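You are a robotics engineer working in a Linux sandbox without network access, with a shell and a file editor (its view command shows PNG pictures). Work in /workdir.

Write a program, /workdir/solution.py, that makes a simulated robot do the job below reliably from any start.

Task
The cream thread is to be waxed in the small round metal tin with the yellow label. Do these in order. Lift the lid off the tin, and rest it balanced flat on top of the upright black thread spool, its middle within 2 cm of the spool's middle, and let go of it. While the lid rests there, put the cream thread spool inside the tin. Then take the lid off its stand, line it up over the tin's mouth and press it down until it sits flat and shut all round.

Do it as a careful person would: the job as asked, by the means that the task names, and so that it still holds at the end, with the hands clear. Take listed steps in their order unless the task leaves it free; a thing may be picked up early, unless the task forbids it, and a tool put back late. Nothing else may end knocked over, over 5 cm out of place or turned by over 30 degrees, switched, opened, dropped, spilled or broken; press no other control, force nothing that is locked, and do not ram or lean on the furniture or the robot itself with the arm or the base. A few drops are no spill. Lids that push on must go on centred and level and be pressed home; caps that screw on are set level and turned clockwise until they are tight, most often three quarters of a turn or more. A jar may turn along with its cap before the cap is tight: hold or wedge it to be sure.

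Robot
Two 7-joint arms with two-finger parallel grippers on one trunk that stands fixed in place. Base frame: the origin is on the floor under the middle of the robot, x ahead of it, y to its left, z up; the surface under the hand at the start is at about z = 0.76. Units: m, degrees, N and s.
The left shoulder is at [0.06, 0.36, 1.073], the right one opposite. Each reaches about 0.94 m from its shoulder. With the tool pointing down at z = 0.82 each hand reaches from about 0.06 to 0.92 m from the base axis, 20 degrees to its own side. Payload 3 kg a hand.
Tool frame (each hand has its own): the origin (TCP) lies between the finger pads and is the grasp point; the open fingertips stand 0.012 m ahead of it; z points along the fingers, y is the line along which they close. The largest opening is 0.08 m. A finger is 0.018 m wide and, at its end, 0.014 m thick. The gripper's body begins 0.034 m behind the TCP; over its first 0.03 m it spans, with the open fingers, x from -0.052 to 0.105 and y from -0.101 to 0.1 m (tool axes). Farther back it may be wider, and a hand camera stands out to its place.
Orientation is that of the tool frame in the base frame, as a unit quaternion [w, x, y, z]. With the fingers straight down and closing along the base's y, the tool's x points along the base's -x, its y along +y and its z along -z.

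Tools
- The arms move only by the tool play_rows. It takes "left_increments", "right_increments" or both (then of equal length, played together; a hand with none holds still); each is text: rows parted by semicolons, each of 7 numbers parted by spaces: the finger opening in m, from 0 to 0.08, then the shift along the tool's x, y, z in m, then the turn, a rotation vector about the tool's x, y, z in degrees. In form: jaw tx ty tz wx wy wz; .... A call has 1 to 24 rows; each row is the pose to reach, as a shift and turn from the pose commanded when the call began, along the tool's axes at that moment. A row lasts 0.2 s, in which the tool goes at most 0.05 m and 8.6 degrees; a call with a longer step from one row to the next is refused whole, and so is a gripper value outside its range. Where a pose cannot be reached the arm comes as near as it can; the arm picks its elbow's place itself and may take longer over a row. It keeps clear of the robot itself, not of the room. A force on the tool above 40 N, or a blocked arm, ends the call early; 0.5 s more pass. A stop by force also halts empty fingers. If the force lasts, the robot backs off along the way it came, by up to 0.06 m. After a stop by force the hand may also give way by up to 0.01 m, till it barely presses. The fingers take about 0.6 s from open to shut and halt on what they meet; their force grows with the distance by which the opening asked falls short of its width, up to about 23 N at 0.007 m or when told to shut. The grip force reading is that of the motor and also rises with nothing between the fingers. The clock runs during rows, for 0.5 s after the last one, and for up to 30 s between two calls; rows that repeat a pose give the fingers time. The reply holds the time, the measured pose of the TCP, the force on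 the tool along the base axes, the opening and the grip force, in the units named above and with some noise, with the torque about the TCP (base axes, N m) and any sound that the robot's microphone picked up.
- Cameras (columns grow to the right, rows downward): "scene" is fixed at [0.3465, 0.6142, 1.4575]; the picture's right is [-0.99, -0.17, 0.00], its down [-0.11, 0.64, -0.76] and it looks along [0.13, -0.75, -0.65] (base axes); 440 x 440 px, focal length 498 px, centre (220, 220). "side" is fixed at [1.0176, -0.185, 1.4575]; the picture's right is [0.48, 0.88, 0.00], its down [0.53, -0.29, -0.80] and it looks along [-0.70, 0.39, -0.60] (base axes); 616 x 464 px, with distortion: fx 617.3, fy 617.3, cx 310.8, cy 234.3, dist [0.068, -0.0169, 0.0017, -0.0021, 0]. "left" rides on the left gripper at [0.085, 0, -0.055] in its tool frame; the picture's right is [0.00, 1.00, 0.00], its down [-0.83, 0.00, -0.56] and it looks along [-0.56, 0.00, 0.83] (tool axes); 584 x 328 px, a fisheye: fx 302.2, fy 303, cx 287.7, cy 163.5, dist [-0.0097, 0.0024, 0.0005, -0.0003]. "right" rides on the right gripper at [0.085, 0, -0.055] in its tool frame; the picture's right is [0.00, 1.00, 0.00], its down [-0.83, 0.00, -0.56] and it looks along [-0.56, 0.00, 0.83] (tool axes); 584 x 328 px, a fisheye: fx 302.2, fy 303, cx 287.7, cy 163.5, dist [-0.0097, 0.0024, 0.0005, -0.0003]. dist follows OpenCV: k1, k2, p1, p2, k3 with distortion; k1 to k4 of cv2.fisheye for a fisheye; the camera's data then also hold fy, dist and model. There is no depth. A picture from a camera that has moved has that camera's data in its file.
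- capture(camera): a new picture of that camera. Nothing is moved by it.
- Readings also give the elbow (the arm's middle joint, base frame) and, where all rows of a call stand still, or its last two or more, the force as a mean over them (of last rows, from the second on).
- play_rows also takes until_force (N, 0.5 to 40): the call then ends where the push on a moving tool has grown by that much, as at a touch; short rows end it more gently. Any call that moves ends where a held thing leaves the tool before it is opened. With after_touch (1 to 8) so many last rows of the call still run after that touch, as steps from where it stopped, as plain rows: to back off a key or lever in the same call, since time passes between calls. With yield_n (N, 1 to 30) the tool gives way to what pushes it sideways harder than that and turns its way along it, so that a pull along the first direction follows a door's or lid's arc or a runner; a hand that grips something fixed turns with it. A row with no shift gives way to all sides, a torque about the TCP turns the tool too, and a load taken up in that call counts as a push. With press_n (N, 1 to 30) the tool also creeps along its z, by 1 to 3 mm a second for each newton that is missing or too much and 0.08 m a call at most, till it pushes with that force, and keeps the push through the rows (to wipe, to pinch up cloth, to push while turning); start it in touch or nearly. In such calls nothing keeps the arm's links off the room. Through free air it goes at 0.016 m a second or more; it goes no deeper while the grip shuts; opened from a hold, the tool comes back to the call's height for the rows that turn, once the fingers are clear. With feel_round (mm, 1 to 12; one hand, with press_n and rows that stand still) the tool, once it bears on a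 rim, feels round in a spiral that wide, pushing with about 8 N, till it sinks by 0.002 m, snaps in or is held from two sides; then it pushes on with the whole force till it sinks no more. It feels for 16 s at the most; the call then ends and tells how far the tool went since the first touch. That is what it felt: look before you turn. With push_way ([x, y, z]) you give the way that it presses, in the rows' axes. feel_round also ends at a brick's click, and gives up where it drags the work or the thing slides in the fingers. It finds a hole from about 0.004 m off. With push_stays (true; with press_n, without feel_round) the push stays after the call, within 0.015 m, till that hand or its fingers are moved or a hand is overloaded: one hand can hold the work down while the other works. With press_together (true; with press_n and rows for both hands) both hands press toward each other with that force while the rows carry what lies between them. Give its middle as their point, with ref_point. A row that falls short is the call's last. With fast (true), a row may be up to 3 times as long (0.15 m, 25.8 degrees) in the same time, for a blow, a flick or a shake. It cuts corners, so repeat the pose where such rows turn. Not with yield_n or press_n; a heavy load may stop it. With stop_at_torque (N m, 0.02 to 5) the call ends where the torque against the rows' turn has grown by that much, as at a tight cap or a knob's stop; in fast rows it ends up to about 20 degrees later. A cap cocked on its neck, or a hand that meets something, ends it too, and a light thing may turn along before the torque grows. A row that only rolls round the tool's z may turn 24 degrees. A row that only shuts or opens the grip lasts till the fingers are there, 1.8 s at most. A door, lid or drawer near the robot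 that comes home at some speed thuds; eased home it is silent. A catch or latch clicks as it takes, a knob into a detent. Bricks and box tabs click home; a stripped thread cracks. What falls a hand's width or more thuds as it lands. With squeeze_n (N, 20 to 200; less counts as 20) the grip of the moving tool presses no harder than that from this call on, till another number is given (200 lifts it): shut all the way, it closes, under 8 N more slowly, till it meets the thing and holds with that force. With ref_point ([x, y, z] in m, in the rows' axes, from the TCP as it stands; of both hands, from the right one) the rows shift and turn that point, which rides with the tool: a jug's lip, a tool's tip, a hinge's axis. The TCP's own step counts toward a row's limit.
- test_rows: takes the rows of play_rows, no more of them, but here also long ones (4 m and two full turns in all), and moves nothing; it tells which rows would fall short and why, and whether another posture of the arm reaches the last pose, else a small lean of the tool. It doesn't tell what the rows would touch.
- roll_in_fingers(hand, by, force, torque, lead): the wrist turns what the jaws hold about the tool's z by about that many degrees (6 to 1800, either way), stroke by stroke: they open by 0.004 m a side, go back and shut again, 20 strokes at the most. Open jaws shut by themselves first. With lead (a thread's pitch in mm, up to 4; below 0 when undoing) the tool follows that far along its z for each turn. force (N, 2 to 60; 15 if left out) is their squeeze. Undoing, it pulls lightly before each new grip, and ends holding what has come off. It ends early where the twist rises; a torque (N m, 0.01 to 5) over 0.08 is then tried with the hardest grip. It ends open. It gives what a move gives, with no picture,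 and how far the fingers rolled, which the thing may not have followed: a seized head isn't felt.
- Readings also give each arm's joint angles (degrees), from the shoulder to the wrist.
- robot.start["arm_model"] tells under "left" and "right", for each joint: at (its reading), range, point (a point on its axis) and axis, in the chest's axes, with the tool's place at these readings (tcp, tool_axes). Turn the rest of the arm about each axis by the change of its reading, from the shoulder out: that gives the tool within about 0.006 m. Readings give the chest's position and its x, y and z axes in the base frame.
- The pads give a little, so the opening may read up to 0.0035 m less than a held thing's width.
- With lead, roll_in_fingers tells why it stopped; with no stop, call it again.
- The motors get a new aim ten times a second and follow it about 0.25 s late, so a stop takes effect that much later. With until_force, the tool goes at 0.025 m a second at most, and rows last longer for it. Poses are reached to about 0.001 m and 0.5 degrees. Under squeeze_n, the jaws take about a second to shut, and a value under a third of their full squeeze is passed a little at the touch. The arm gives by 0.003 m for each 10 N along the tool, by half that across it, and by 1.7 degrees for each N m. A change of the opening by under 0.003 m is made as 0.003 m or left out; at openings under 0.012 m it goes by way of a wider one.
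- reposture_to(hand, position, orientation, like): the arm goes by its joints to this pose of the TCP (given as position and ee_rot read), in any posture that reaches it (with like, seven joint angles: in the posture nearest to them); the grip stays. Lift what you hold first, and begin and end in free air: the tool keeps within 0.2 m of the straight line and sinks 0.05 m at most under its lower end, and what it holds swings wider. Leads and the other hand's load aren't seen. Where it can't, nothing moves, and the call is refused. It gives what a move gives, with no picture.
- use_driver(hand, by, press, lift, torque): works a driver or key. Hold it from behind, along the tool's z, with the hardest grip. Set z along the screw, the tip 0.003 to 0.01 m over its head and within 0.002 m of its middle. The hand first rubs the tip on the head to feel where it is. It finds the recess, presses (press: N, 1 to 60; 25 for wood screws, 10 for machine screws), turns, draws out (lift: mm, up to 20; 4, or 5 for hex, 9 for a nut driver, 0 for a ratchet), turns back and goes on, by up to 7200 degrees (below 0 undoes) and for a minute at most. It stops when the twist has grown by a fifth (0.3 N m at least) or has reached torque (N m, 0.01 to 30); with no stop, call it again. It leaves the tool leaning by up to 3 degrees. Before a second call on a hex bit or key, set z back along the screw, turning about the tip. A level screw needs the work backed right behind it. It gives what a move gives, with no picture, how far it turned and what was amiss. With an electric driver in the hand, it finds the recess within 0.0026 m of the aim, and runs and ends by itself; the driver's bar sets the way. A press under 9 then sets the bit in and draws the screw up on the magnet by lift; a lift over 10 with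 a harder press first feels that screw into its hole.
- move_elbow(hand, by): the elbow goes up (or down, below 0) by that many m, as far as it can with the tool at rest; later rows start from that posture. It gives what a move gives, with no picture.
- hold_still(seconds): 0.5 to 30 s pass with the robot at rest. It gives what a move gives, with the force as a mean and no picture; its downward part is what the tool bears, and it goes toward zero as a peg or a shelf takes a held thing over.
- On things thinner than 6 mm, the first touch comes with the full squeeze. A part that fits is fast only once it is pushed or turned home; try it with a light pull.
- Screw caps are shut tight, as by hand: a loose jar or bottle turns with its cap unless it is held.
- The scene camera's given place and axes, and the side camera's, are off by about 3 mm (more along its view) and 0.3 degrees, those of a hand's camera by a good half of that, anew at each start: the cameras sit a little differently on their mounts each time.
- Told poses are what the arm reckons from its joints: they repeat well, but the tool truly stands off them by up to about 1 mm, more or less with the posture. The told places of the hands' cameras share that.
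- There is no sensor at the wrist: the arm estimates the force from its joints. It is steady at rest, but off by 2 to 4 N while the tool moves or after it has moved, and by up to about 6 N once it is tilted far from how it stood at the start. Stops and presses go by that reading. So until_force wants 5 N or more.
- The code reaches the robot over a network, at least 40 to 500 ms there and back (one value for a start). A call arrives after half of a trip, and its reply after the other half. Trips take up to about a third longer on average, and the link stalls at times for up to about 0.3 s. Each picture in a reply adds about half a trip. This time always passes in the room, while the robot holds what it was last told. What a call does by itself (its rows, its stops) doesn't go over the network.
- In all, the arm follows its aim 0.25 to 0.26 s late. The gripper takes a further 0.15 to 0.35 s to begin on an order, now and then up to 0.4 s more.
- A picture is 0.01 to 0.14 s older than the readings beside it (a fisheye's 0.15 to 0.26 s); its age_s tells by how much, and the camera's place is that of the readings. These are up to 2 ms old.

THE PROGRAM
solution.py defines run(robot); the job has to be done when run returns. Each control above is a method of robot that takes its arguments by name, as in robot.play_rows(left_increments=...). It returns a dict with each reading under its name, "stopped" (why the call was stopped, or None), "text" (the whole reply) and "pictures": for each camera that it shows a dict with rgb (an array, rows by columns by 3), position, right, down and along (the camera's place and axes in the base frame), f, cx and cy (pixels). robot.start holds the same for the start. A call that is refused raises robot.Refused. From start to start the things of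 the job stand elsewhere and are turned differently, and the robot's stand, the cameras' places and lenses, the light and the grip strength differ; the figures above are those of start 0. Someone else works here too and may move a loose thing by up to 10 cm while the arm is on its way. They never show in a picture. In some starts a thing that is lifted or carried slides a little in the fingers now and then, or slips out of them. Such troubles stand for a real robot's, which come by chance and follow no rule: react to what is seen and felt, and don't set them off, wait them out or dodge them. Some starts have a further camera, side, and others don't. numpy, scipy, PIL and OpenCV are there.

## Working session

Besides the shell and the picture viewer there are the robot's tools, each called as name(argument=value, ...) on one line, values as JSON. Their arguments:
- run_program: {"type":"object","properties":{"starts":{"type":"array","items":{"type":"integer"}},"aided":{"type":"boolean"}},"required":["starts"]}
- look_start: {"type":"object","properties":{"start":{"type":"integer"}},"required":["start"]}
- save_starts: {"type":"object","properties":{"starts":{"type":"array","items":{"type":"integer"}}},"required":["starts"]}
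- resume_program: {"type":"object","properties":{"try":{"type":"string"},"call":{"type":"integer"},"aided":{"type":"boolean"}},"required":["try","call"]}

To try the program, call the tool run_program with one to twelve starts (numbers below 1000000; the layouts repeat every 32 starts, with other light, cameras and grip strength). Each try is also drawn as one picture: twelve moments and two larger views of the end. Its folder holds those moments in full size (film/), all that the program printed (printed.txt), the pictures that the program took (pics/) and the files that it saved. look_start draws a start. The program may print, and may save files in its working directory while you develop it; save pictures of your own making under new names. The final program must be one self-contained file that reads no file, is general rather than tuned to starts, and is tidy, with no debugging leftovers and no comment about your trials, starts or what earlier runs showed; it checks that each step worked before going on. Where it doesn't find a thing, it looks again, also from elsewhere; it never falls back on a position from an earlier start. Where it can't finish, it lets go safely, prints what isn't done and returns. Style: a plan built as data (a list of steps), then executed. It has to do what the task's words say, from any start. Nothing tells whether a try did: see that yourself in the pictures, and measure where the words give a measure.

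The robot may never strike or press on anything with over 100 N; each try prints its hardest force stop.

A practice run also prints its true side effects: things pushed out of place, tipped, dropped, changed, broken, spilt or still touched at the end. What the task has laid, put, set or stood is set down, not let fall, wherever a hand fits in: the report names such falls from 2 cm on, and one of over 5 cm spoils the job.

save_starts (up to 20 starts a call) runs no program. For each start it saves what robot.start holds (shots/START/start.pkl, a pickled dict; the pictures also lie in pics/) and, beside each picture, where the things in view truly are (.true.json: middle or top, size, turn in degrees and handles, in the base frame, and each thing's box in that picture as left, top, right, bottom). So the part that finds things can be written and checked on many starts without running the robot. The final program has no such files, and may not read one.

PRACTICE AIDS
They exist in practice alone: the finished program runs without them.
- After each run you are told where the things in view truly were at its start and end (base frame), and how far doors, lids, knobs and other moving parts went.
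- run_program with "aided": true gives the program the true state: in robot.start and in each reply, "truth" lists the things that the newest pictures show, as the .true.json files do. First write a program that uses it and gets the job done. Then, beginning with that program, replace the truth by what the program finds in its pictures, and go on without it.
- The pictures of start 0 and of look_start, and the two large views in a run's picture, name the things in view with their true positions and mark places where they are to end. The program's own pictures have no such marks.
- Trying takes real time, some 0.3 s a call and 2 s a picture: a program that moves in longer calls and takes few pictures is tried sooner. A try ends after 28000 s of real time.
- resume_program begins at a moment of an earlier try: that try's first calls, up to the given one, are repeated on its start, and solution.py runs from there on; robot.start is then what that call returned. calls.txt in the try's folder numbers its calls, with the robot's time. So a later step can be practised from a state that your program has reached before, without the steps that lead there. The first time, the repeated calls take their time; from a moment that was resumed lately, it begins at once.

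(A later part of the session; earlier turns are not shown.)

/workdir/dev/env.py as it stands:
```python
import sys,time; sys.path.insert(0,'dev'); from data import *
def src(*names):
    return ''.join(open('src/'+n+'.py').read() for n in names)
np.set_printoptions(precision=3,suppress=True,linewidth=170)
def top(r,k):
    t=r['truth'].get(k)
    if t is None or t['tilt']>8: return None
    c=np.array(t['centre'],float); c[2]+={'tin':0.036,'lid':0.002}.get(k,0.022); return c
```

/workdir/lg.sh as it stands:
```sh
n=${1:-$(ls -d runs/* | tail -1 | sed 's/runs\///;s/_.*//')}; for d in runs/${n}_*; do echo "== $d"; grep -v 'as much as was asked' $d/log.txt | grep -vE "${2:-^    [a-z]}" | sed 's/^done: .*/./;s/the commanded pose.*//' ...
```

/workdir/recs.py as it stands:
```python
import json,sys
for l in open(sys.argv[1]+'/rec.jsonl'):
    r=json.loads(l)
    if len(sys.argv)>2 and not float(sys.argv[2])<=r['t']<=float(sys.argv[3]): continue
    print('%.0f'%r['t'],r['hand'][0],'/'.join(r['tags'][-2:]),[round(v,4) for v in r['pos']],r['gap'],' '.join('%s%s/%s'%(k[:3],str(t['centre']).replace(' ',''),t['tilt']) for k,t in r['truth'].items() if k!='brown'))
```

run_program(starts=[32,33,35,37,38,40,42,44,49,51,43,75], aided=true)

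```text
start 32: the program ran to its end; ended at 234 s after 195 calls; force stops 0; side effects: none; picture: runs/034_start32/film.png
truly, at the start (base frame, m): small wax polish tin middle [0.462, 0.019, 0.795], turned -79.0 degrees; lid middle [0.462, 0.019, 0.833], turned -79.0 degrees; thread spool middle [0.451, 0.139, 0.781], turned 149.0 degrees; thread spool middle [0.457, -0.058, 0.781], turned -164.0 degrees; vice jaw middle [0.62, -0.318, 0.815], slid to 0.0 (shut 0.0, open 0.012); tin scrap dish middle [0.58, -0.17, 0.772], turned -90.0 degrees; waste quill stub middle [0.562, -0.178, 0.766], turned -105.0 degrees; waste quill stub middle [0.586, -0.178, 0.766], turned -81.0 degrees; waste quill stub middle [0.574, -0.162, 0.766], turned -93.0 degrees; waste quill stub middle [0.598, -0.162, 0.766], turned -69.0 degrees; vice screw middle [0.62, -0.397, 0.812], turned to 0.0 degrees (shut 0.0, open 1440.0); wooden stirring stick middle [0.695, -0.215, 0.761], turned -98.0 degrees; thread spool middle [0.39, 0.35, 0.781], turned -90.0 degrees; sanding block middle [0.705, -0.11, 0.776], turned -80.0 degrees; white soaking dish middle [0.595, -0.03, 0.78], turned -90.0 degrees; white goose feather middle [0.68, 0.154, 0.77], turned -1.0 degrees
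truly, at the end (base frame, m): small wax polish tin middle [0.462, 0.018, 0.795], turned -79.0 degrees; lid middle [0.462, 0.018, 0.833], turned -79.0 degrees; thread spool middle [0.451, 0.139, 0.781], turned 149.0 degrees; thread spool middle [0.462, 0.018, 0.785], turned -81.0 degrees; thread spool middle [0.39, 0.35, 0.781], turned -90.0 degrees; vice screw middle [0.62, -0.397, 0.812], turned to 0.0 degrees (shut 0.0, open 1440.0); dark grey feather middle [0.583, 0.44, 0.763], turned 65.0 degrees; thick quill rail middle [0.631, 0.485, 0.762], turned -112.0 degrees; vice jaw middle [0.62, -0.318, 0.815], slid to 0.0 (shut 0.0, open 0.012); small spotted feather middle [0.66, 0.475, 0.763], turned 6.0 degrees; pencil middle [0.625, 0.725, 0.764], turned 3.0 degrees; straight long quill middle [0.68, 0.452, 0.763], turned 2.0 degrees; pointed clear quill tube middle [0.69, 0.518, 0.762], turned -92.0 degrees
truly, parts that move: vice jaw slides from 0 (shut) to 12 (open) mm: 0 at the start, 0 to 0 on the way, 0 at the end; vice screw turns from 0 (shut) to 1440 (open) degrees: 0 at the start, 0 to 0 on the way, 0 at the end

start 33: the program ran to its end; ended at 240 s after 189 calls; force stops 0; side effects: none; picture: runs/034_start33/film.png
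truly, at the start (base frame, m): small wax polish tin middle [0.38, -0.211, 0.795], turned -99.0 degrees; lid middle [0.38, -0.211, 0.833], turned -99.0 degrees; thread spool middle [0.357, 0.024, 0.781], turned 55.0 degrees; thread spool middle [0.45, -0.117, 0.781], turned 77.0 degrees; vice screw middle [0.57, -0.497, 0.812], turned to 0.0 degrees (shut 0.0, open 1440.0); vice jaw middle [0.57, -0.418, 0.815], slid to 0.0 (shut 0.0, open 0.012); barred tail feather middle [0.634, 0.013, 0.77], turned 0.0 degrees; black-tipped feather middle [0.638, -0.026, 0.769], turned 1.0 degrees; white goose feather middle [0.63, 0.054, 0.77], turned -1.0 degrees; long feather tray middle [0.63, 0.015, 0.77], turned -90.0 degrees; art brush middle [0.67, -0.08, 0.765], turned -2.0 degrees; white soaking dish middle [0.545, -0.13, 0.78], turned -90.0 degrees; brown stain pot middle [0.77, -0.12, 0.781], turned -90.0 degrees; waste quill stub middle [0.512, -0.278, 0.766], turned -105.0 degrees; sanding block middle [0.655, -0.21, 0.776], turned -80.0 degrees; waste quill stub middle [0.536, -0.278, 0.766], turned -81.0 degrees
truly, at the end (base frame, m): small wax polish tin middle [0.382, -0.21, 0.795], turned -100.0 degrees; lid middle [0.382, -0.21, 0.833], turned -99.0 degrees; thread spool middle [0.357, 0.024, 0.781], turned 55.0 degrees; thread spool middle [0.381, -0.209, 0.785], turned 62.0 degrees; vice screw middle [0.57, -0.497, 0.812], turned to 0.0 degrees (shut 0.0, open 1440.0); vice jaw middle [0.57, -0.418, 0.815], slid to 0.0 (shut 0.0, open 0.012); dark grey feather middle [0.532, 0.34, 0.763], turned 65.0 degrees; thick quill rail middle [0.581, 0.385, 0.762], turned -112.0 degrees; pointed clear quill tube middle [0.64, 0.418, 0.762], turned -92.0 degrees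; waste quill stub middle [0.512, -0.278, 0.766], turned -105.0 degrees; small spotted feather middle [0.61, 0.375, 0.763], turned 6.0 degrees; waste quill stub middle [0.536, -0.278, 0.766], turned -81.0 degrees; tin scrap dish middle [0.53, -0.27, 0.772], turned -90.0 degrees; curved long quill middle [0.65, 0.391, 0.762], turned -4.0 degrees; straight long quill middle [0.63, 0.352, 0.763], turned 2.0 degrees; waste quill stub middle [0.524, -0.262, 0.766], turned -93.0 degrees
truly, parts that move: vice screw turns from 0 (shut) to 1440 (open) degrees: 0 at the start, 0 to 0 on the way, 0 at the end; vice jaw slides from 0 (shut) to 12 (open) mm: 0 at the start, 0 to 0 on the way, 0 at the end

start 35: the program ran to its end; ended at 265 s after 198 calls; force stops 0; side effects: none; picture: runs/034_start35/film.png
truly, at the start (base frame, m): small wax polish tin middle [0.373, -0.031, 0.795], turned 86.0 degrees; lid middle [0.373, -0.031, 0.833], turned 86.0 degrees; thread spool middle [0.489, 0.133, 0.781], turned -133.0 degrees; thread spool middle [0.468, -0.15, 0.781], turned 6.0 degrees; vice jaw middle [0.62, -0.368, 0.815], slid to 0.0 (shut 0.0, open 0.012); waste quill stub middle [0.562, -0.228, 0.766], turned -105.0 degrees; tin scrap dish middle [0.58, -0.22, 0.772], turned -90.0 degrees; barred wing feather middle [0.669, 0.286, 0.764], turned -21.0 degrees; waste quill stub middle [0.574, -0.212, 0.766], turned -93.0 degrees; waste quill stub middle [0.586, -0.228, 0.766], turned -81.0 degrees; waste quill stub middle [0.598, -0.212, 0.766], turned -69.0 degrees; tan downy feather middle [0.696, 0.312, 0.764], turned -12.0 degrees; speckled pheasant feather middle [0.691, 0.297, 0.763], turned -11.0 degrees; white goose feather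 middle [0.68, 0.104, 0.77], turned -1.0 degrees; grey goose feather middle [0.727, 0.311, 0.762], turned 39.0 degrees; vice screw middle [0.62, -0.447, 0.812], turned to 0.0 degrees (shut 0.0, open 1440.0)
truly, at the end (base frame, m): small wax polish tin middle [0.374, -0.033, 0.795], turned 86.0 degrees; lid middle [0.374, -0.033, 0.833], turned 86.0 degrees; thread spool middle [0.489, 0.133, 0.781], turned -133.0 degrees; thread spool middle [0.373, -0.033, 0.785], turned 6.0 degrees; vice screw middle [0.62, -0.447, 0.812], turned to 0.0 degrees (shut 0.0, open 1440.0); thread spool middle [0.39, 0.3, 0.781], turned -90.0 degrees; vice jaw middle [0.62, -0.368, 0.815], slid to 0.0 (shut 0.0, open 0.012); dark grey feather middle [0.583, 0.39, 0.763], turned 65.0 degrees; thick quill rail middle [0.631, 0.435, 0.762], turned -112.0 degrees; pencil middle [0.625, 0.675, 0.764], turned 3.0 degrees; small spotted feather middle [0.66, 0.425, 0.763], turned 6.0 degrees
truly, parts that move: vice jaw slides from 0 (shut) to 12 (open) mm: 0 at the start, 0 to 0 on the way, 0 at the end; vice screw turns from 0 (shut) to 1440 (open) degrees: 0 at the start, 0 to 0 on the way, 0 at the end

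start 37: the program ran to its end; ended at 662 s after 414 calls; force stops 0; side effects: wax tin/cap was dropped, not set down; picture: runs/034_start37/film.png
truly, at the start (base frame, m): small wax polish tin middle [0.419, -0.105, 0.795], turned -47.0 degrees; lid middle [0.419, -0.105, 0.833], turned -47.0 degrees; thread spool middle [0.368, 0.053, 0.781], turned -98.0 degrees; thread spool middle [0.409, -0.239, 0.781], turned -76.0 degrees; vice jaw middle [0.57, -0.418, 0.815], slid to 0.0 (shut 0.0, open 0.012); vice screw middle [0.57, -0.497, 0.812], turned to 0.0 degrees (shut 0.0, open 1440.0); tin scrap dish middle [0.53, -0.27, 0.772], turned -90.0 degrees; waste quill stub middle [0.548, -0.262, 0.766], turned -69.0 degrees; wooden stirring stick middle [0.645, -0.315, 0.761], turned -98.0 degrees; sanding block middle [0.655, -0.21, 0.776], turned -80.0 degrees; sanding disc middle [0.782, -0.35, 0.835], turned to 0.0 degrees (shut 0.0, open 360.0); white goose feather middle [0.63, 0.054, 0.77], turned -1.0 degrees; white soaking dish middle [0.545, -0.13, 0.78], turned -90.0 degrees; barred tail feather middle [0.634, 0.013, 0.77], turned 0.0 degrees; long feather tray middle [0.63, 0.015, 0.77], turned -90.0 degrees; barred wing feather middle [0.619, 0.236, 0.764], turned -21.0 degrees
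truly, at the end (base frame, m): small wax polish tin middle [0.419, -0.106, 0.795], turned -47.0 degrees; lid middle [0.425, 0.07, 0.762], turned 53.0 degrees; thread spool middle [0.368, 0.053, 0.781], turned -98.0 degrees; thread spool middle [0.418, -0.106, 0.785], turned -106.0 degrees; vice screw middle [0.57, -0.497, 0.812], turned to 0.0 degrees (shut 0.0, open 1440.0); vice jaw middle [0.57, -0.418, 0.815], slid to 0.0 (shut 0.0, open 0.012); quill shaving middle [0.5, 0.665, 0.76], turned -97.0 degrees; pencil middle [0.575, 0.625, 0.764], turned 3.0 degrees; dark grey feather middle [0.532, 0.34, 0.763], turned 65.0 degrees; plywood gluing jig middle [0.545, 0.735, 0.765], turned -90.0 degrees; thick quill rail middle [0.581, 0.385, 0.762], turned -112.0 degrees; thread spool middle [0.34, 0.25, 0.781], turned -90.0 degrees; pointed clear quill tube middle [0.64, 0.418, 0.762], turned -92.0 degrees; small spotted feather middle [0.61, 0.375, 0.763], turned 6.0 degrees; tin scrap dish middle [0.53, -0.27, 0.772], turned -90.0 degrees; curved long quill middle [0.65, 0.391, 0.762], turned -4.0 degrees
truly, parts that move: vice jaw slides from 0 (shut) to 12 (open) mm: 0 at the start, 0 to 0 on the way, 0 at the end; vice screw turns from 0 (shut) to 1440 (open) degrees: 0 at the start, 0 to 0 on the way, 0 at the end; sanding disc turns from 0 (shut) to 360 (open) degrees: 0 at the start, 0 to 0 on the way, 0 at the end

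start 38: the program ran to its end; ended at 428 s after 365 calls; force stops 0; side effects: none; picture: runs/034_start38/film.png
truly, at the start (base frame, m): small wax polish tin middle [0.412, 0.071, 0.795], turned -17.0 degrees; lid middle [0.412, 0.071, 0.833], turned -17.0 degrees; thread spool middle [0.372, 0.26, 0.781], turned -115.0 degrees; thread spool middle [0.36, -0.078, 0.781], turned 108.0 degrees; tin scrap dish middle [0.53, -0.17, 0.772], turned -90.0 degrees; waste quill stub middle [0.524, -0.162, 0.766], turned -93.0 degrees; waste quill stub middle [0.548, -0.162, 0.766], turned -69.0 degrees; white soaking dish middle [0.545, -0.03, 0.78], turned -90.0 degrees; waste quill stub middle [0.536, -0.178, 0.766], turned -81.0 degrees; sanding block middle [0.655, -0.11, 0.776], turned -80.0 degrees; vice jaw middle [0.57, -0.318, 0.815], slid to 0.0 (shut 0.0, open 0.012); thread spool middle [0.34, 0.35, 0.781], turned -90.0 degrees; wooden stirring stick middle [0.645, -0.215, 0.761], turned -98.0 degrees; art brush middle [0.67, 0.02, 0.765], turned -2.0 degrees; black-tipped feather middle [0.638, 0.074, 0.769], turned 1.0 degrees; vice screw middle [0.57, -0.397, 0.812], turned to 0.0 degrees (shut 0.0, open 1440.0)
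truly, at the end (base frame, m): small wax polish tin middle [0.412, 0.072, 0.795], turned -17.0 degrees; lid middle [0.389, 0.257, 0.792], turned -16.0 degrees; thread spool middle [0.368, 0.26, 0.781], turned -116.0 degrees; thread spool middle [0.36, -0.078, 0.781], turned 108.0 degrees; thread spool middle [0.34, 0.35, 0.781], turned -90.0 degrees; vice screw middle [0.57, -0.397, 0.812], turned to 0.0 degrees (shut 0.0, open 1440.0); dark grey feather middle [0.533, 0.44, 0.763], turned 65.0 degrees; thick quill rail middle [0.581, 0.485, 0.762], turned -112.0 degrees; vice jaw middle [0.57, -0.318, 0.815], slid to 0.0 (shut 0.0, open 0.012); small spotted feather middle [0.61, 0.475, 0.763], turned 6.0 degrees; straight long quill middle [0.63, 0.452, 0.763], turned 2.0 degrees; pointed clear quill tube middle [0.64, 0.518, 0.762], turned -92.0 degrees; pencil middle [0.575, 0.725, 0.764], turned 3.0 degrees; curved long quill middle [0.65, 0.491, 0.762], turned -4.0 degrees; thin clear quill tube middle [0.642, 0.449, 0.761], turned -54.0 degrees; short quill rail middle [0.657, 0.43, 0.762], turned -92.0 degrees
truly, parts that move: vice jaw slides from 0 (shut) to 12 (open) mm: 0 at the start, 0 to 0 on the way, 0 at the end; vice screw turns from 0 (shut) to 1440 (open) degrees: 0 at the start, 0 to 0 on the way, 0 at the end; sanding disc turns from 0 (shut) to 360 (open) degrees: 0 at the start, 0 to 0 on the way, 0 at the end; sander switch slides from 0 (shut) to 10 (open) mm: 0 at the start, 0 to 0 on the way, 0 at the end

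start 40: the program ran to its end; ended at 319 s after 215 calls; force stops 0; side effects: none; picture: runs/034_start40/film.png
truly, at the start (base frame, m): small wax polish tin middle [0.36, -0.011, 0.795], turned -163.0 degrees; lid middle [0.36, -0.011, 0.833], turned -163.0 degrees; thread spool middle [0.428, 0.218, 0.781], turned -17.0 degrees; thread spool middle [0.466, -0.179, 0.781], turned 106.0 degrees; waste quill stub middle [0.562, -0.228, 0.766], turned -105.0 degrees; waste quill stub middle [0.574, -0.212, 0.766], turned -93.0 degrees; tin scrap dish middle [0.58, -0.22, 0.772], turned -90.0 degrees; waste quill stub middle [0.586, -0.228, 0.766], turned -81.0 degrees; waste quill stub middle [0.598, -0.212, 0.766], turned -69.0 degrees; white soaking dish middle [0.595, -0.08, 0.78], turned -90.0 degrees; vice jaw middle [0.62, -0.368, 0.815], slid to 0.0 (shut 0.0, open 0.012); barred wing feather middle [0.669, 0.286, 0.764], turned -21.0 degrees; thread spool middle [0.39, 0.3, 0.781], turned -90.0 degrees; sanding block middle [0.705, -0.16, 0.776], turned -80.0 degrees; dark grey feather middle [0.583, 0.39, 0.763], turned 65.0 degrees; tan downy feather middle [0.696, 0.312, 0.764], turned -12.0 degrees
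truly, at the end (base frame, m): small wax polish tin middle [0.36, -0.012, 0.795], turned -162.0 degrees; lid middle [0.36, -0.012, 0.833], turned -164.0 degrees; thread spool middle [0.428, 0.218, 0.781], turned -17.0 degrees; thread spool middle [0.359, -0.012, 0.785], turned 106.0 degrees; vice screw middle [0.62, -0.447, 0.812], turned to 0.0 degrees (shut 0.0, open 1440.0); thread spool middle [0.39, 0.3, 0.781], turned -90.0 degrees; vice jaw middle [0.62, -0.368, 0.815], slid to 0.0 (shut 0.0, open 0.012); dark grey feather middle [0.583, 0.39, 0.763], turned 65.0 degrees; thick quill rail middle [0.631, 0.435, 0.762], turned -112.0 degrees; pencil middle [0.625, 0.675, 0.764], turned 3.0 degrees; small spotted feather middle [0.66, 0.425, 0.763], turned 6.0 degrees; pointed clear quill tube middle [0.69, 0.468, 0.762], turned -92.0 degrees
truly, parts that move: vice jaw slides from 0 (shut) to 12 (open) mm: 0 at the start, 0 to 0 on the way, 0 at the end; vice screw turns from 0 (shut) to 1440 (open) degrees: 0 at the start, 0 to 0 on the way, 0 at the end

start 42: the program ran to its end; ended at 337 s after 212 calls; force stops 0; side effects: none; picture: runs/034_start42/film.png
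truly, at the start (base frame, m): small wax polish tin middle [0.309, -0.057, 0.795], turned -169.0 degrees; lid middle [0.309, -0.057, 0.833], turned -169.0 degrees; thread spool middle [0.357, 0.161, 0.781], turned 100.0 degrees; thread spool middle [0.397, -0.01, 0.781], turned 45.0 degrees; barred wing feather middle [0.619, 0.236, 0.764], turned -21.0 degrees; vice jaw middle [0.57, -0.418, 0.815], slid to 0.0 (shut 0.0, open 0.012); tan downy feather middle [0.645, 0.262, 0.764], turned -12.0 degrees; speckled pheasant feather middle [0.641, 0.247, 0.763], turned -11.0 degrees; tin scrap dish middle [0.53, -0.27, 0.772], turned -90.0 degrees; waste quill stub middle [0.512, -0.278, 0.766], turned -105.0 degrees; waste quill stub middle [0.524, -0.262, 0.766], turned -93.0 degrees; waste quill stub middle [0.536, -0.278, 0.766], turned -81.0 degrees; waste quill stub middle [0.548, -0.262, 0.766], turned -69.0 degrees; grey goose feather middle [0.677, 0.261, 0.762], turned 39.0 degrees; tiny grey feather middle [0.687, 0.226, 0.76], turned 52.0 degrees; white goose feather middle [0.63, 0.054, 0.77], turned -1.0 degrees
truly, at the end (base frame, m): small wax polish tin middle [0.309, -0.057, 0.795], turned -169.0 degrees; lid middle [0.309, -0.057, 0.833], turned 114.0 degrees; thread spool middle [0.357, 0.161, 0.781], turned 100.0 degrees; thread spool middle [0.309, -0.058, 0.785], turned 45.0 degrees; vice screw middle [0.57, -0.497, 0.812], turned to 0.0 degrees (shut 0.0, open 1440.0); vice jaw middle [0.57, -0.418, 0.815], slid to 0.0 (shut 0.0, open 0.012); pencil middle [0.575, 0.625, 0.764], turned 3.0 degrees; dark grey feather middle [0.532, 0.34, 0.763], turned 65.0 degrees; thick quill rail middle [0.581, 0.385, 0.762], turned -112.0 degrees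; plywood gluing jig middle [0.545, 0.735, 0.765], turned -90.0 degrees; thread spool middle [0.34, 0.25, 0.781], turned -90.0 degrees; pointed clear quill tube middle [0.64, 0.418, 0.762], turned -92.0 degrees; small spotted feather middle [0.61, 0.375, 0.763], turned 6.0 degrees; waste quill stub middle [0.536, -0.278, 0.766], turned -81.0 degrees; tin scrap dish middle [0.53, -0.27, 0.772], turned -90.0 degrees; curved long quill middle [0.65, 0.391, 0.762], turned -4.0 degrees
truly, parts that move: vice jaw slides from 0 (shut) to 12 (open) mm: 0 at the start, 0 to 0 on the way, 0 at the end; vice screw turns from 0 (shut) to 1440 (open) degrees: 0 at the start, 0 to 0 on the way, 0 at the end

start 44: the program ran to its end; ended at 266 s after 210 calls; force stops 0; side effects: none; picture: runs/034_start44/film.png
truly, at the start (base frame, m): small wax polish tin middle [0.292, 0.008, 0.795], turned 70.0 degrees; lid middle [0.292, 0.008, 0.833], turned 70.0 degrees; thread spool middle [0.497, 0.14, 0.781], turned 160.0 degrees; thread spool middle [0.441, 0.039, 0.781], turned -150.0 degrees; waste quill stub middle [0.574, -0.162, 0.766], turned -93.0 degrees; tin scrap dish middle [0.58, -0.17, 0.772], turned -90.0 degrees; waste quill stub middle [0.562, -0.178, 0.766], turned -105.0 degrees; barred wing feather middle [0.669, 0.336, 0.764], turned -21.0 degrees; waste quill stub middle [0.586, -0.178, 0.766], turned -81.0 degrees; waste quill stub middle [0.598, -0.162, 0.766], turned -69.0 degrees; white soaking dish middle [0.595, -0.03, 0.78], turned -90.0 degrees; tan downy feather middle [0.696, 0.362, 0.764], turned -12.0 degrees; speckled pheasant feather middle [0.691, 0.347, 0.763], turned -11.0 degrees; vice jaw middle [0.62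, -0.318, 0.815], slid to 0.0 (shut 0.0, open 0.012); dark grey feather middle [0.583, 0.44, 0.763], turned 65.0 degrees; thread spool middle [0.39, 0.35, 0.781], turned -90.0 degrees
truly, at the end (base frame, m): small wax polish tin middle [0.294, 0.007, 0.795], turned 70.0 degrees; lid middle [0.294, 0.007, 0.833], turned 75.0 degrees; thread spool middle [0.497, 0.14, 0.781], turned 160.0 degrees; thread spool middle [0.294, 0.007, 0.785], turned -150.0 degrees; thread spool middle [0.39, 0.35, 0.781], turned -90.0 degrees; vice screw middle [0.62, -0.397, 0.812], turned to 0.0 degrees (shut 0.0, open 1440.0); dark grey feather middle [0.583, 0.44, 0.763], turned 65.0 degrees; thick quill rail middle [0.631, 0.485, 0.762], turned -112.0 degrees; vice jaw middle [0.62, -0.318, 0.815], slid to 0.0 (shut 0.0, open 0.012); small spotted feather middle [0.66, 0.475, 0.763], turned 6.0 degrees; pencil middle [0.625, 0.725, 0.764], turned 3.0 degrees; straight long quill middle [0.68, 0.452, 0.763], turned 2.0 degrees
truly, parts that move: vice jaw slides from 0 (shut) to 12 (open) mm: 0 at the start, 0 to 0 on the way, 0 at the end; vice screw turns from 0 (shut) to 1440 (open) degrees: 0 at the start, 0 to 0 on the way, 0 at the end

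start 49: the program ran to its end; ended at 265 s after 205 calls; force stops 0; side effects: none; picture: runs/034_start49/film.png
truly, at the start (base frame, m): small wax polish tin middle [0.359, -0.148, 0.795], turned 110.0 degrees; lid middle [0.359, -0.148, 0.833], turned 110.0 degrees; thread spool middle [0.361, 0.202, 0.781], turned 154.0 degrees; thread spool middle [0.455, -0.147, 0.781], turned -92.0 degrees; vice jaw middle [0.57, -0.368, 0.815], slid to 0.0 (shut 0.0, open 0.012); vice screw middle [0.57, -0.447, 0.812], turned to 0.0 degrees (shut 0.0, open 1440.0); tin scrap dish middle [0.53, -0.22, 0.772], turned -90.0 degrees; waste quill stub middle [0.536, -0.228, 0.766], turned -81.0 degrees; waste quill stub middle [0.524, -0.212, 0.766], turned -93.0 degrees; waste quill stub middle [0.548, -0.212, 0.766], turned -69.0 degrees; white soaking dish middle [0.545, -0.08, 0.78], turned -90.0 degrees; wooden stirring stick middle [0.645, -0.265, 0.761], turned -98.0 degrees; thread spool middle [0.34, 0.3, 0.781], turned -90.0 degrees; sanding block middle [0.655, -0.16, 0.776], turned -80.0 degrees
truly, at the end (base frame, m): small wax polish tin middle [0.36, -0.148, 0.795], turned 110.0 degrees; lid middle [0.36, -0.148, 0.833], turned 126.0 degrees; thread spool middle [0.361, 0.202, 0.781], turned 154.0 degrees; thread spool middle [0.359, -0.148, 0.785], turned -92.0 degrees; vice screw middle [0.57, -0.447, 0.812], turned to 0.0 degrees (shut 0.0, open 1440.0); vice jaw middle [0.57, -0.368, 0.815], slid to 0.0 (shut 0.0, open 0.012); dark grey feather middle [0.532, 0.39, 0.763], turned 65.0 degrees; thread spool middle [0.34, 0.3, 0.781], turned -90.0 degrees; thick quill rail middle [0.581, 0.435, 0.762], turned -112.0 degrees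; small spotted feather middle [0.61, 0.425, 0.763], turned 6.0 degrees; pointed clear quill tube middle [0.64, 0.468, 0.762], turned -92.0 degrees; straight long quill middle [0.63, 0.402, 0.763], turned 2.0 degrees; curved long quill middle [0.65, 0.441, 0.762], turned -4.0 degrees
truly, parts that move: vice jaw slides from 0 (shut) to 12 (open) mm: 0 at the start, 0 to 0 on the way, 0 at the end; vice screw turns from 0 (shut) to 1440 (open) degrees: 0 at the start, 0 to 0 on the way, 0 at the end

start 51: the program ran to its end; ended at 303 s after 242 calls; force stops 0; side effects: none; picture: runs/034_start51/film.png
truly, at the start (base frame, m): small wax polish tin middle [0.704, -0.08, 0.795], turned 155.0 degrees; lid middle [0.704, -0.08, 0.833], turned 155.0 degrees; thread spool middle [0.847, 0.085, 0.781], turned 163.0 degrees; thread spool middle [0.823, -0.131, 0.781], turned -143.0 degrees; thread spool middle [0.79, 0.25, 0.781], turned -90.0 degrees
truly, at the end (base frame, m): small wax polish tin middle [0.705, -0.08, 0.795], turned 155.0 degrees; lid middle [0.705, -0.08, 0.833], turned 155.0 degrees; thread spool middle [0.847, 0.086, 0.781], turned 163.0 degrees; thread spool middle [0.706, -0.081, 0.785], turned 157.0 degrees
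truly, parts that move: vice jaw slides from 0 (shut) to 12 (open) mm: 0 at the start, 0 to 0 on the way, 0 at the end; vice screw turns from 0 (shut) to 1440 (open) degrees: 0 at the start, 0 to 0 on the way, 0 at the end; sanding disc turns from 0 (shut) to 360 (open) degrees: 0 at the start, 0 to 0 on the way, 0 at the end

start 43: the program ran to its end; ended at 251 s after 200 calls; force stops 0; side effects: none; picture: runs/034_start43/film.png
truly, at the start (base frame, m): small wax polish tin middle [0.367, -0.051, 0.795], turned 25.0 degrees; lid middle [0.367, -0.051, 0.833], turned 25.0 degrees; thread spool middle [0.436, 0.161, 0.781], turned -132.0 degrees; thread spool middle [0.373, -0.181, 0.781], turned -119.0 degrees; tin scrap dish middle [0.53, -0.27, 0.772], turned -90.0 degrees; waste quill stub middle [0.524, -0.262, 0.766], turned -93.0 degrees; waste quill stub middle [0.512, -0.278, 0.766], turned -105.0 degrees; waste quill stub middle [0.548, -0.262, 0.766], turned -69.0 degrees; waste quill stub middle [0.536, -0.278, 0.766], turned -81.0 degrees; white soaking dish middle [0.545, -0.13, 0.78], turned -90.0 degrees; vice jaw middle [0.57, -0.418, 0.815], slid to 0.0 (shut 0.0, open 0.012); sanding block middle [0.655, -0.21, 0.776], turned -80.0 degrees; thread spool middle [0.34, 0.25, 0.781], turned -90.0 degrees; barred wing feather middle [0.619, 0.236, 0.764], turned -21.0 degrees; wooden stirring stick middle [0.645, -0.315, 0.761], turned -98.0 degrees; tan downy feather middle [0.645, 0.262, 0.764], turned -12.0 degrees
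truly, at the end (base frame, m): small wax polish tin middle [0.366, -0.051, 0.795], turned 26.0 degrees; lid middle [0.366, -0.051, 0.833], turned 29.0 degrees; thread spool middle [0.436, 0.161, 0.781], turned -132.0 degrees; thread spool middle [0.367, -0.05, 0.785], turned -74.0 degrees; vice screw middle [0.57, -0.497, 0.812], turned to 0.0 degrees (shut 0.0, open 1440.0); vice jaw middle [0.57, -0.418, 0.815], slid to 0.0 (shut 0.0, open 0.012); pencil middle [0.575, 0.625, 0.764], turned 3.0 degrees; dark grey feather middle [0.532, 0.34, 0.763], turned 65.0 degrees; thick quill rail middle [0.581, 0.385, 0.762], turned -112.0 degrees; plywood gluing jig middle [0.545, 0.735, 0.765], turned -90.0 degrees; thread spool middle [0.34, 0.25, 0.781], turned -90.0 degrees; pointed clear quill tube middle [0.64, 0.418, 0.762], turned -92.0 degrees; small spotted feather middle [0.61, 0.375, 0.763], turned 6.0 degrees; waste quill stub middle [0.536, -0.278, 0.766], turned -81.0 degrees; tin scrap dish middle [0.53, -0.27, 0.772], turned -90.0 degrees; curved long quill middle [0.65, 0.391, 0.762], turned -4.0 degrees
truly, parts that move: vice jaw slides from 0 (shut) to 12 (open) mm: 0 at the start, 0 to 0 on the way, 0 at the end; vice screw turns from 0 (shut) to 1440 (open) degrees: 0 at the start, 0 to 0 on the way, 0 at the end

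start 75: the program ran to its end; ended at 240 s after 192 calls; force stops 0; side effects: none; picture: runs/034_start75/film.png
truly, at the start (base frame, m): small wax polish tin middle [0.367, -0.051, 0.795], turned 25.0 degrees; lid middle [0.367, -0.051, 0.833], turned 25.0 degrees; thread spool middle [0.436, 0.161, 0.781], turned -132.0 degrees; thread spool middle [0.373, -0.181, 0.781], turned -119.0 degrees; lamp shade middle [0.862, 0.113, 1.183], turned to -0.0 degrees (shut 0.0, open 50.0); vice jaw middle [0.57, -0.418, 0.815], slid to 0.0 (shut 0.0, open 0.012); sanding disc middle [0.782, -0.35, 0.835], turned to 0.0 degrees (shut 0.0, open 360.0); vice screw middle [0.57, -0.497, 0.812], turned to 0.0 degrees (shut 0.0, open 1440.0); barred wing feather middle [0.619, 0.236, 0.764], turned -21.0 degrees; tin scrap dish middle [0.53, -0.27, 0.772], turned -90.0 degrees; waste quill stub middle [0.536, -0.278, 0.766], turned -81.0 degrees; wooden stirring stick middle [0.645, -0.315, 0.761], turned -98.0 degrees; waste quill stub middle [0.548, -0.262, 0.766], turned -69.0 degrees; waste quill stub middle [0.524, -0.262, 0.766], turned -93.0 degrees; sanding block middle [0.655, -0.21, 0.776], turned -80.0 degrees; waste quill stub middle [0.512, -0.278, 0.766], turned -105.0 degrees
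truly, at the end (base frame, m): small wax polish tin middle [0.366, -0.049, 0.795], turned 25.0 degrees; lid middle [0.366, -0.049, 0.833], turned 26.0 degrees; thread spool middle [0.436, 0.161, 0.781], turned -132.0 degrees; thread spool middle [0.365, -0.049, 0.785], turned -75.0 degrees; vice screw middle [0.57, -0.497, 0.812], turned to 0.0 degrees (shut 0.0, open 1440.0); vice jaw middle [0.57, -0.418, 0.815], slid to 0.0 (shut 0.0, open 0.012); pencil middle [0.575, 0.625, 0.764], turned 3.0 degrees; dark grey feather middle [0.532, 0.34, 0.763], turned 65.0 degrees; plywood gluing jig middle [0.545, 0.735, 0.765], turned -90.0 degrees; thick quill rail middle [0.581, 0.385, 0.762], turned -112.0 degrees; thread spool middle [0.34, 0.25, 0.781], turned -90.0 degrees; pointed clear quill tube middle [0.64, 0.418, 0.762], turned -92.0 degrees; small spotted feather middle [0.61, 0.375, 0.763], turned 6.0 degrees; waste quill stub middle [0.536, -0.278, 0.766], turned -81.0 degrees; tin scrap dish middle [0.53, -0.27, 0.772], turned -90.0 degrees; curved long quill middle [0.65, 0.391, 0.762], turned -4.0 degrees
truly, parts that move: lamp shade turns from 0 (shut) to 50 (open) degrees: -0 at the start, -0 to -0 on the way, -0 at the end; vice jaw slides from 0 (shut) to 12 (open) mm: 0 at the start, 0 to 0 on the way, 0 at the end; sanding disc turns from 0 (shut) to 360 (open) degrees: 0 at the start, 0 to 0 on the way, 0 at the end; vice screw turns from 0 (shut) to 1440 (open) degrees: 0 at the start, 0 to 0 on the way, 0 at the end
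```

```bash
cd /workdir; sh lg.sh 034; for s in 37 38; do echo "=== $s"; cat runs/034_start$s/log.txt | cut -c1-150 | grep -v "look_for\|set_jaw" | sed -n '14,75p'; done
```

```text
== runs/034_start32
. . . . . . . 

== runs/034_start33
. . . . . . . 

== runs/034_start35
. . . . . . . 

== runs/034_start37
. . . . STOP stopped in row 5 (left hand): the held thing left the tool; lay the lid on the tin: the lid has slipped out of the fingers lay the lid on the tin: not found: lid lay the lid on the tin: not found: lid lay the lid on the tin: not found: lid lay the lid on the tin: not found: lid lay the lid on the tin: not found: lid not done: lay the lid on the tin; press the lid shut; take the hands away 

== runs/034_start38
. . STOP stopped in row 5 (right hand): the held thing left the tool; rest the lid on the black spool: the lid has slipped out of the fingers rest the lid on the black spool: not found: lid rest the lid on the black spool: not found: lid rest the lid on the black spool: not found: lid rest the lid on the black spool: not found: lid rest the lid on the black spool: not found: lid not done: rest the lid on the black spool; put the cream spool in the tin; lay the lid on the tin; press the lid shut; take the hands away 

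== runs/034_start40
. . . . . . . 

== runs/034_start42
. . . . . . . 

== runs/034_start43
. . . . . . . 

== runs/034_start44
. . . . . . . 

== runs/034_start49
. . . . . . . 

== runs/034_start51
. . . put the cream spool in the tin: the right hand fell short of its place put the cream spool in the tin: the right hand fell short of its place . . . . 

== runs/034_start75
. . . . . . . 

=== 37
    touch 0.8355
done: pull the lid loose
    reach ('left', [((0, 0), 5), ((0, 0), 18)], 't=140')
    sight l lid [ 0.419  -0.1058  0.8372] err [-0.  -0.8]
    sight l lid [ 0.4192 -0.1058  0.8372] err [ 0.2 -0.8]
    held: grip [ 0.0077 -0.      7.8178] seen [-0.3585 -0.8765  7.419 ] true (array([ 0.6, -0.5,  8.4]), 0)
    sight l tin [ 0.419  -0.106   0.8316] err [ 0. -1.]
    held: grip [-0.3585 -0.8765  7.419 ] seen [ 0.2488 -0.8601  7.3171] true (array([0.6, 0.2, 8.1]), 0)
    sight l black [0.3683 0.0522 0.8036] err [ 0.3 -0.8]
    touch 0.803
    sight l lid [0.3683 0.0523 0.8071] err [ 0.3 -0.7]
done: rest the lid on the black spool
    reach ('left', [((30, 0), 10), ((0, 0), 6)], 't=182')
    sight l cream [ 0.4091 -0.2397  0.8036] err [ 0.1 -0.7]
    sight l cream [ 0.4096 -0.2394  0.8036] err [ 0.6 -0.4]
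    sight l tin [ 0.419  -0.106   0.8316] err [ 0. -1.]
done: put the cream spool in the tin
    reach ('left', [((0, 0), 17), ((0, 0), 11)], 't=221')
    sight l lid [0.3681 0.0523 0.8071] err [ 0.1 -0.7]
    sight l lid [0.3683 0.0527 0.8071] err [ 0.3 -0.3]
    STOP stopped in row 5 (left hand): the held thing left the tool; the commanded pose is now the 
lay the lid on the tin: the lid has slipped out of the fingers
lay the lid on the tin: not found: lid
lay the lid on the tin: not found: lid
lay the lid on the tin: not found: lid
lay the lid on the tin: not found: lid
lay the lid on the tin: not found: lid
not done: lay the lid on the tin; press the lid shut; take the hands away
=== 38
    touch 0.8355
done: pull the lid loose
    reach ('right', [((0, 0), 5), ((0, 0), 7)], 't=107')
    sight r lid [0.4117 0.0716 0.8372] err [-0.3  0.6]
    sight r lid [0.4119 0.0712 0.8372] err [-0.1  0.2]
    held: grip [-0.223  -0.      7.6715] seen [-0.2018  0.2051  7.5092] true (array([-0.2,  0.4,  8.3]), 0)
    sight r tin [0.4117 0.0717 0.8316] err [-0.3 -0.3]
    STOP stopped in row 5 (right hand): the held thing left the tool; the commanded pose is now the
rest the lid on the black spool: the lid has slipped out of the fingers
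rest the lid on the black spool: not found: lid
rest the lid on the black spool: not found: lid
rest the lid on the black spool: not found: lid
rest the lid on the black spool: not found: lid
rest the lid on the black spool: not found: lid
not done: rest the lid on the black spool; put the cream spool in the tin; lay the lid on the tin; press the lid shut; take the hands away
```

```bash
cd /workdir && for s in 37 38; do echo "=== $s"; grep -n "STOP" runs/034_start$s/trace.txt | grep -v touch | head -3 | cut -c1-200; done; grep -B8 -A4 "STOP" runs/034_start37/trace.txt | grep -v touch | sed 's/q \[.*\] F/F/' | tail -14| cut -c1-160; python recs.py runs/034_start37 215 262 | cut -c1-220;  python recs.py runs/034_start38 115 150 | cut -c1-220; cat dev/pics.py
```

```text
=== 37
89:248.1 l lay_lid [ 0.447  -0.1058  0.882 ] miss [-1.2  1.4 -0.8] 0.0 q [-76. -42. 122. 112.  46.  52.  21.] F [ 1.  1. -1.] gap 0.0467 STOP
=== 38
54:125.7 r rest_lid [0.4061 0.2591 0.862 ] miss [-0.1  0.4  1.3] 0.0 q [56. 42.  6. 88. -5. 50. 63.] F [-2.  1. -1.] gap 0.0619 STOP
--
234.9 l descend/take_lid [0.3683 0.0527 0.8671] miss [-0.3 -0.1  0.2] 0.1 F [ 0.  0. -0.] gap 0.0798 
237.6 l descend/take_lid [0.3683 0.0527 0.8256] miss [-0.  -0.4  0.6] 0.2 F [-1.  2. -2.] gap 0.0798 
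238.8 l land/take_lid [0.3683 0.0527 0.8176] miss [-0.2 -0.5  0.1] 0.2 F [-0.  0. -2.] gap 0.0798 
240.0 l land/take_lid [0.3683 0.0527 0.8136] miss [-0.4 -0.6  0.6] 0.2 F [ 0.  1. -1.] gap 0.0798 
241.2 l land/take_lid [0.3686 0.053  0.8172] miss [ 0.1 -0.6  0.2] 0.2 F [-0. -0. -2.] gap 0.0798 
242.3 l land/take_lid [0.3686 0.053  0.8132] miss [ 0.3 -0.4  0.1] 0.2 F [ 0. -1. -2.] gap 0.0798 
244.6 l set_jaw/take_lid [0.3686 0.053  0.8132] miss [ 0.2 -0.4  0.2] 0.2 F [ 0. -1. -2.] gap 0.0695 
246.0 l pick_up/take_lid [0.3686 0.053  0.862 ] miss [-0.8 -0.6  0.1] 0.2 F [-0.  1. -3.] gap 0.0695 
248.1 l lay_lid [ 0.447  -0.1058  0.882 ] miss [-1.2  1.4 -0.8] 0.0 F [ 1.  1. -1.] gap 0.0467 STOP
252.3 l rise/travel [ 0.4458 -0.1044  0.95  ] miss [-0.4  0.2  0.1] 0.1 F [-1.  0. -3.] gap 0.0000 
257.9 l travel/look_for [ 0.4458 -0.1044  1.    ] miss [0.4 0.7 0. ] 0.3 F [ 1.  2. -1.] gap 0.0000 
262.9 l travel/look_for [ 0.3258 -0.1037  1.    ] miss [ 0.9  0.4 -0.1] 0.1 F [-0.  1. -1.] gap 0.0000 
269.6 l travel/look_for [0.3  0.06 1.  ] miss [0.1 0.  0.3] 0.4 F [ 1.  0. -1.] gap 0.0000 
229 l take_lid/lay_lid [0.3737, 0.0531, 0.9499] 0.0798 tin[0.419,-0.106,0.795]/0 lid[0.368,0.053,0.805]/0 bla[0.368,0.053,0.781]/0 cre[0.418,-0.106,0.785]/0
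233 l take_lid/lay_lid [0.3627, 0.0523, 0.8674] 0.0798 tin[0.419,-0.106,0.795]/0 lid[0.368,0.053,0.805]/0 bla[0.368,0.053,0.781]/0 cre[0.418,-0.106,0.785]/0
259 l take_lid/lay_lid [0.4463, -0.1038, 0.9999] 0.0 tin[0.419,-0.106,0.795]/0 lid[0.425,0.07,0.762]/180 bla[0.368,0.053,0.781]/0 cre[0.418,-0.106,0.785]/0
124 r take_lid/rest_lid [0.4408, 0.0716, 0.8823] 0.0687 tin[0.412,0.072,0.795]/0 lid[0.441,0.072,0.872]/0 bla[0.372,0.26,0.781]/0 cre[0.36,-0.078,0.781]/0
132 r take_lid/rest_lid [0.4049, 0.2593, 0.9996] 0.0 tin[0.412,0.072,0.795]/0 lid[0.389,0.257,0.792]/60 bla[0.368,0.26,0.781]/0 cre[0.36,-0.078,0.781]/0
136 r take_lid/rest_lid [0.2859, 0.2593, 1.0001] 0.0 tin[0.412,0.072,0.795]/0 lid[0.389,0.257,0.792]/60 bla[0.368,0.26,0.781]/0 cre[0.36,-0.078,0.781]/0
145 l take_lid/rest_lid [0.2998, 0.0608, 0.9993] 0.0 tin[0.412,0.072,0.795]/0 lid[0.389,0.257,0.792]/60 bla[0.368,0.26,0.781]/0 cre[0.36,-0.078,0.781]/0
149 l take_lid/rest_lid [0.4604, 0.0595, 1.0001] 0.0 tin[0.412,0.072,0.795]/0 lid[0.389,0.257,0.792]/60 bla[0.368,0.26,0.781]/0 cre[0.36,-0.078,0.781]/0
exec(open('dev/env.py').read()); exec(src('a_head','d0_view','d_see'))
ims=[]
for spec in sys.argv[1:]:
  run,a,b=spec.split(':')
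  for r in [r for r in load('runs/'+run) if float(a)<=r['t']<=float(b)]:
    v=View(r['pic'],None if r.get('mount') is None else np.array(r['mount'])); f=find_things(v,.76,r['fast']); im=r['pic']['rgb'].copy()
    if 'cream' not in f:
        l=find_lying_spool(v,.76)
        if l: f['lying']=l[0]
    for k,p in f.items():
        u=v.project(p); cv2.putText(im,k,(int(u[0])+8,int(u[1])),0,0.45,(0,255,0))
    cv2.putText(im,'%.0f %s %s'%(r['t'],os.path.basename(r['file']),r['tags'][-2]if len(r['tags'])>1 else ''),(5,15),0,0.5,(0,255,255)); ims.append(im)
    print('%.0f'%r['t'],r['file'][5:],list(f),{k:round(v.slant(np.array(t['centre']))) for k,t in r['truth'].items()})
sheet(ims[:12],3,'m.png',0.85)
```

```bash
cd /workdir && grep -H "slipped\|left the tool" runs/0{29,30,31,32,33,34}_*/log.txt | grep -v STOP | cut -c1-130; python dev/pics.py 034_start37:255:280 034_start38:130:150
```

```text
runs/030_start19/log.txt:put the cream spool in the tin: the cream has slipped out of the fingers
runs/031_start10/log.txt:rest the lid on the black spool: the lid has slipped out of the fingers
runs/031_start10/log.txt:rest the lid on the black spool: the lid has slipped out of the fingers
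runs/031_start10/log.txt:rest the lid on the black spool: the lid has slipped out of the fingers
runs/031_start7/log.txt:rest the lid on the black spool: the lid has slipped out of the fingers
runs/032_start19/log.txt:put the cream spool in the tin: the cream has slipped out of the fingers
runs/032_start39/log.txt:put the cream spool in the tin: the cream has slipped out of the fingers
runs/032_start41/log.txt:put the cream spool in the tin: the cream has slipped out of the fingers
runs/032_start43/log.txt:put the cream spool in the tin: the cream has slipped out of the fingers
runs/033_start34/log.txt:rest the lid on the black spool: the lid has slipped out of the fingers
runs/033_start36/log.txt:lay the lid on the tin: the lid has slipped out of the fingers
runs/033_start39/log.txt:put the cream spool in the tin: the cream has slipped out of the fingers
runs/033_start41/log.txt:put the cream spool in the tin: the cream has slipped out of the fingers
runs/033_start43/log.txt:put the cream spool in the tin: the cream has slipped out of the fingers
runs/033_start43/log.txt:put the cream spool in the tin: the cream has slipped out of the fingers
runs/033_start46/log.txt:lay the lid on the tin: the lid has slipped out of the fingers
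runs/033_start50/log.txt:rest the lid on the black spool: the lid has slipped out of the fingers
runs/034_start37/log.txt:lay the lid on the tin: the lid has slipped out of the fingers
runs/034_start38/log.txt:rest the lid on the black spool: the lid has slipped out of the fingers
259 034_start37/pics/192_left.png ['tin'] {'tin': 12, 'lid': 32, 'black': 30, 'cream': 12}
264 034_start37/pics/196_left.png ['brown', 'black', 'tin'] {'tin': 34, 'lid': 41, 'black': 36, 'cream': 33, 'brown': 53}
271 034_start37/pics/201_left.png ['brown', 'black'] {'tin': 42, 'lid': 32, 'black': 25, 'cream': 41, 'brown': 37}
278 034_start37/pics/205_left.png ['tin'] {'tin': 32, 'lid': 8, 'black': 3, 'cream': 31, 'brown': 35}
132 034_start38/pics/130_right.png ['brown', 'tin'] {'tin': 39, 'lid': 15, 'black': 10, 'cream': 51, 'brown': 18}
136 034_start38/pics/134_right.png ['cream', 'brown', 'tin'] {'tin': 47, 'lid': 35, 'black': 31, 'cream': 53, 'brown': 31}
145 034_start38/pics/140_left.png ['brown', 'black', 'cream'] {'tin': 33, 'lid': 42, 'black': 39, 'cream': 33, 'brown': 46}
149 034_start38/pics/145_left.png ['brown', 'tin'] {'tin': 6, 'lid': 36, 'black': 35, 'cream': 26}
```

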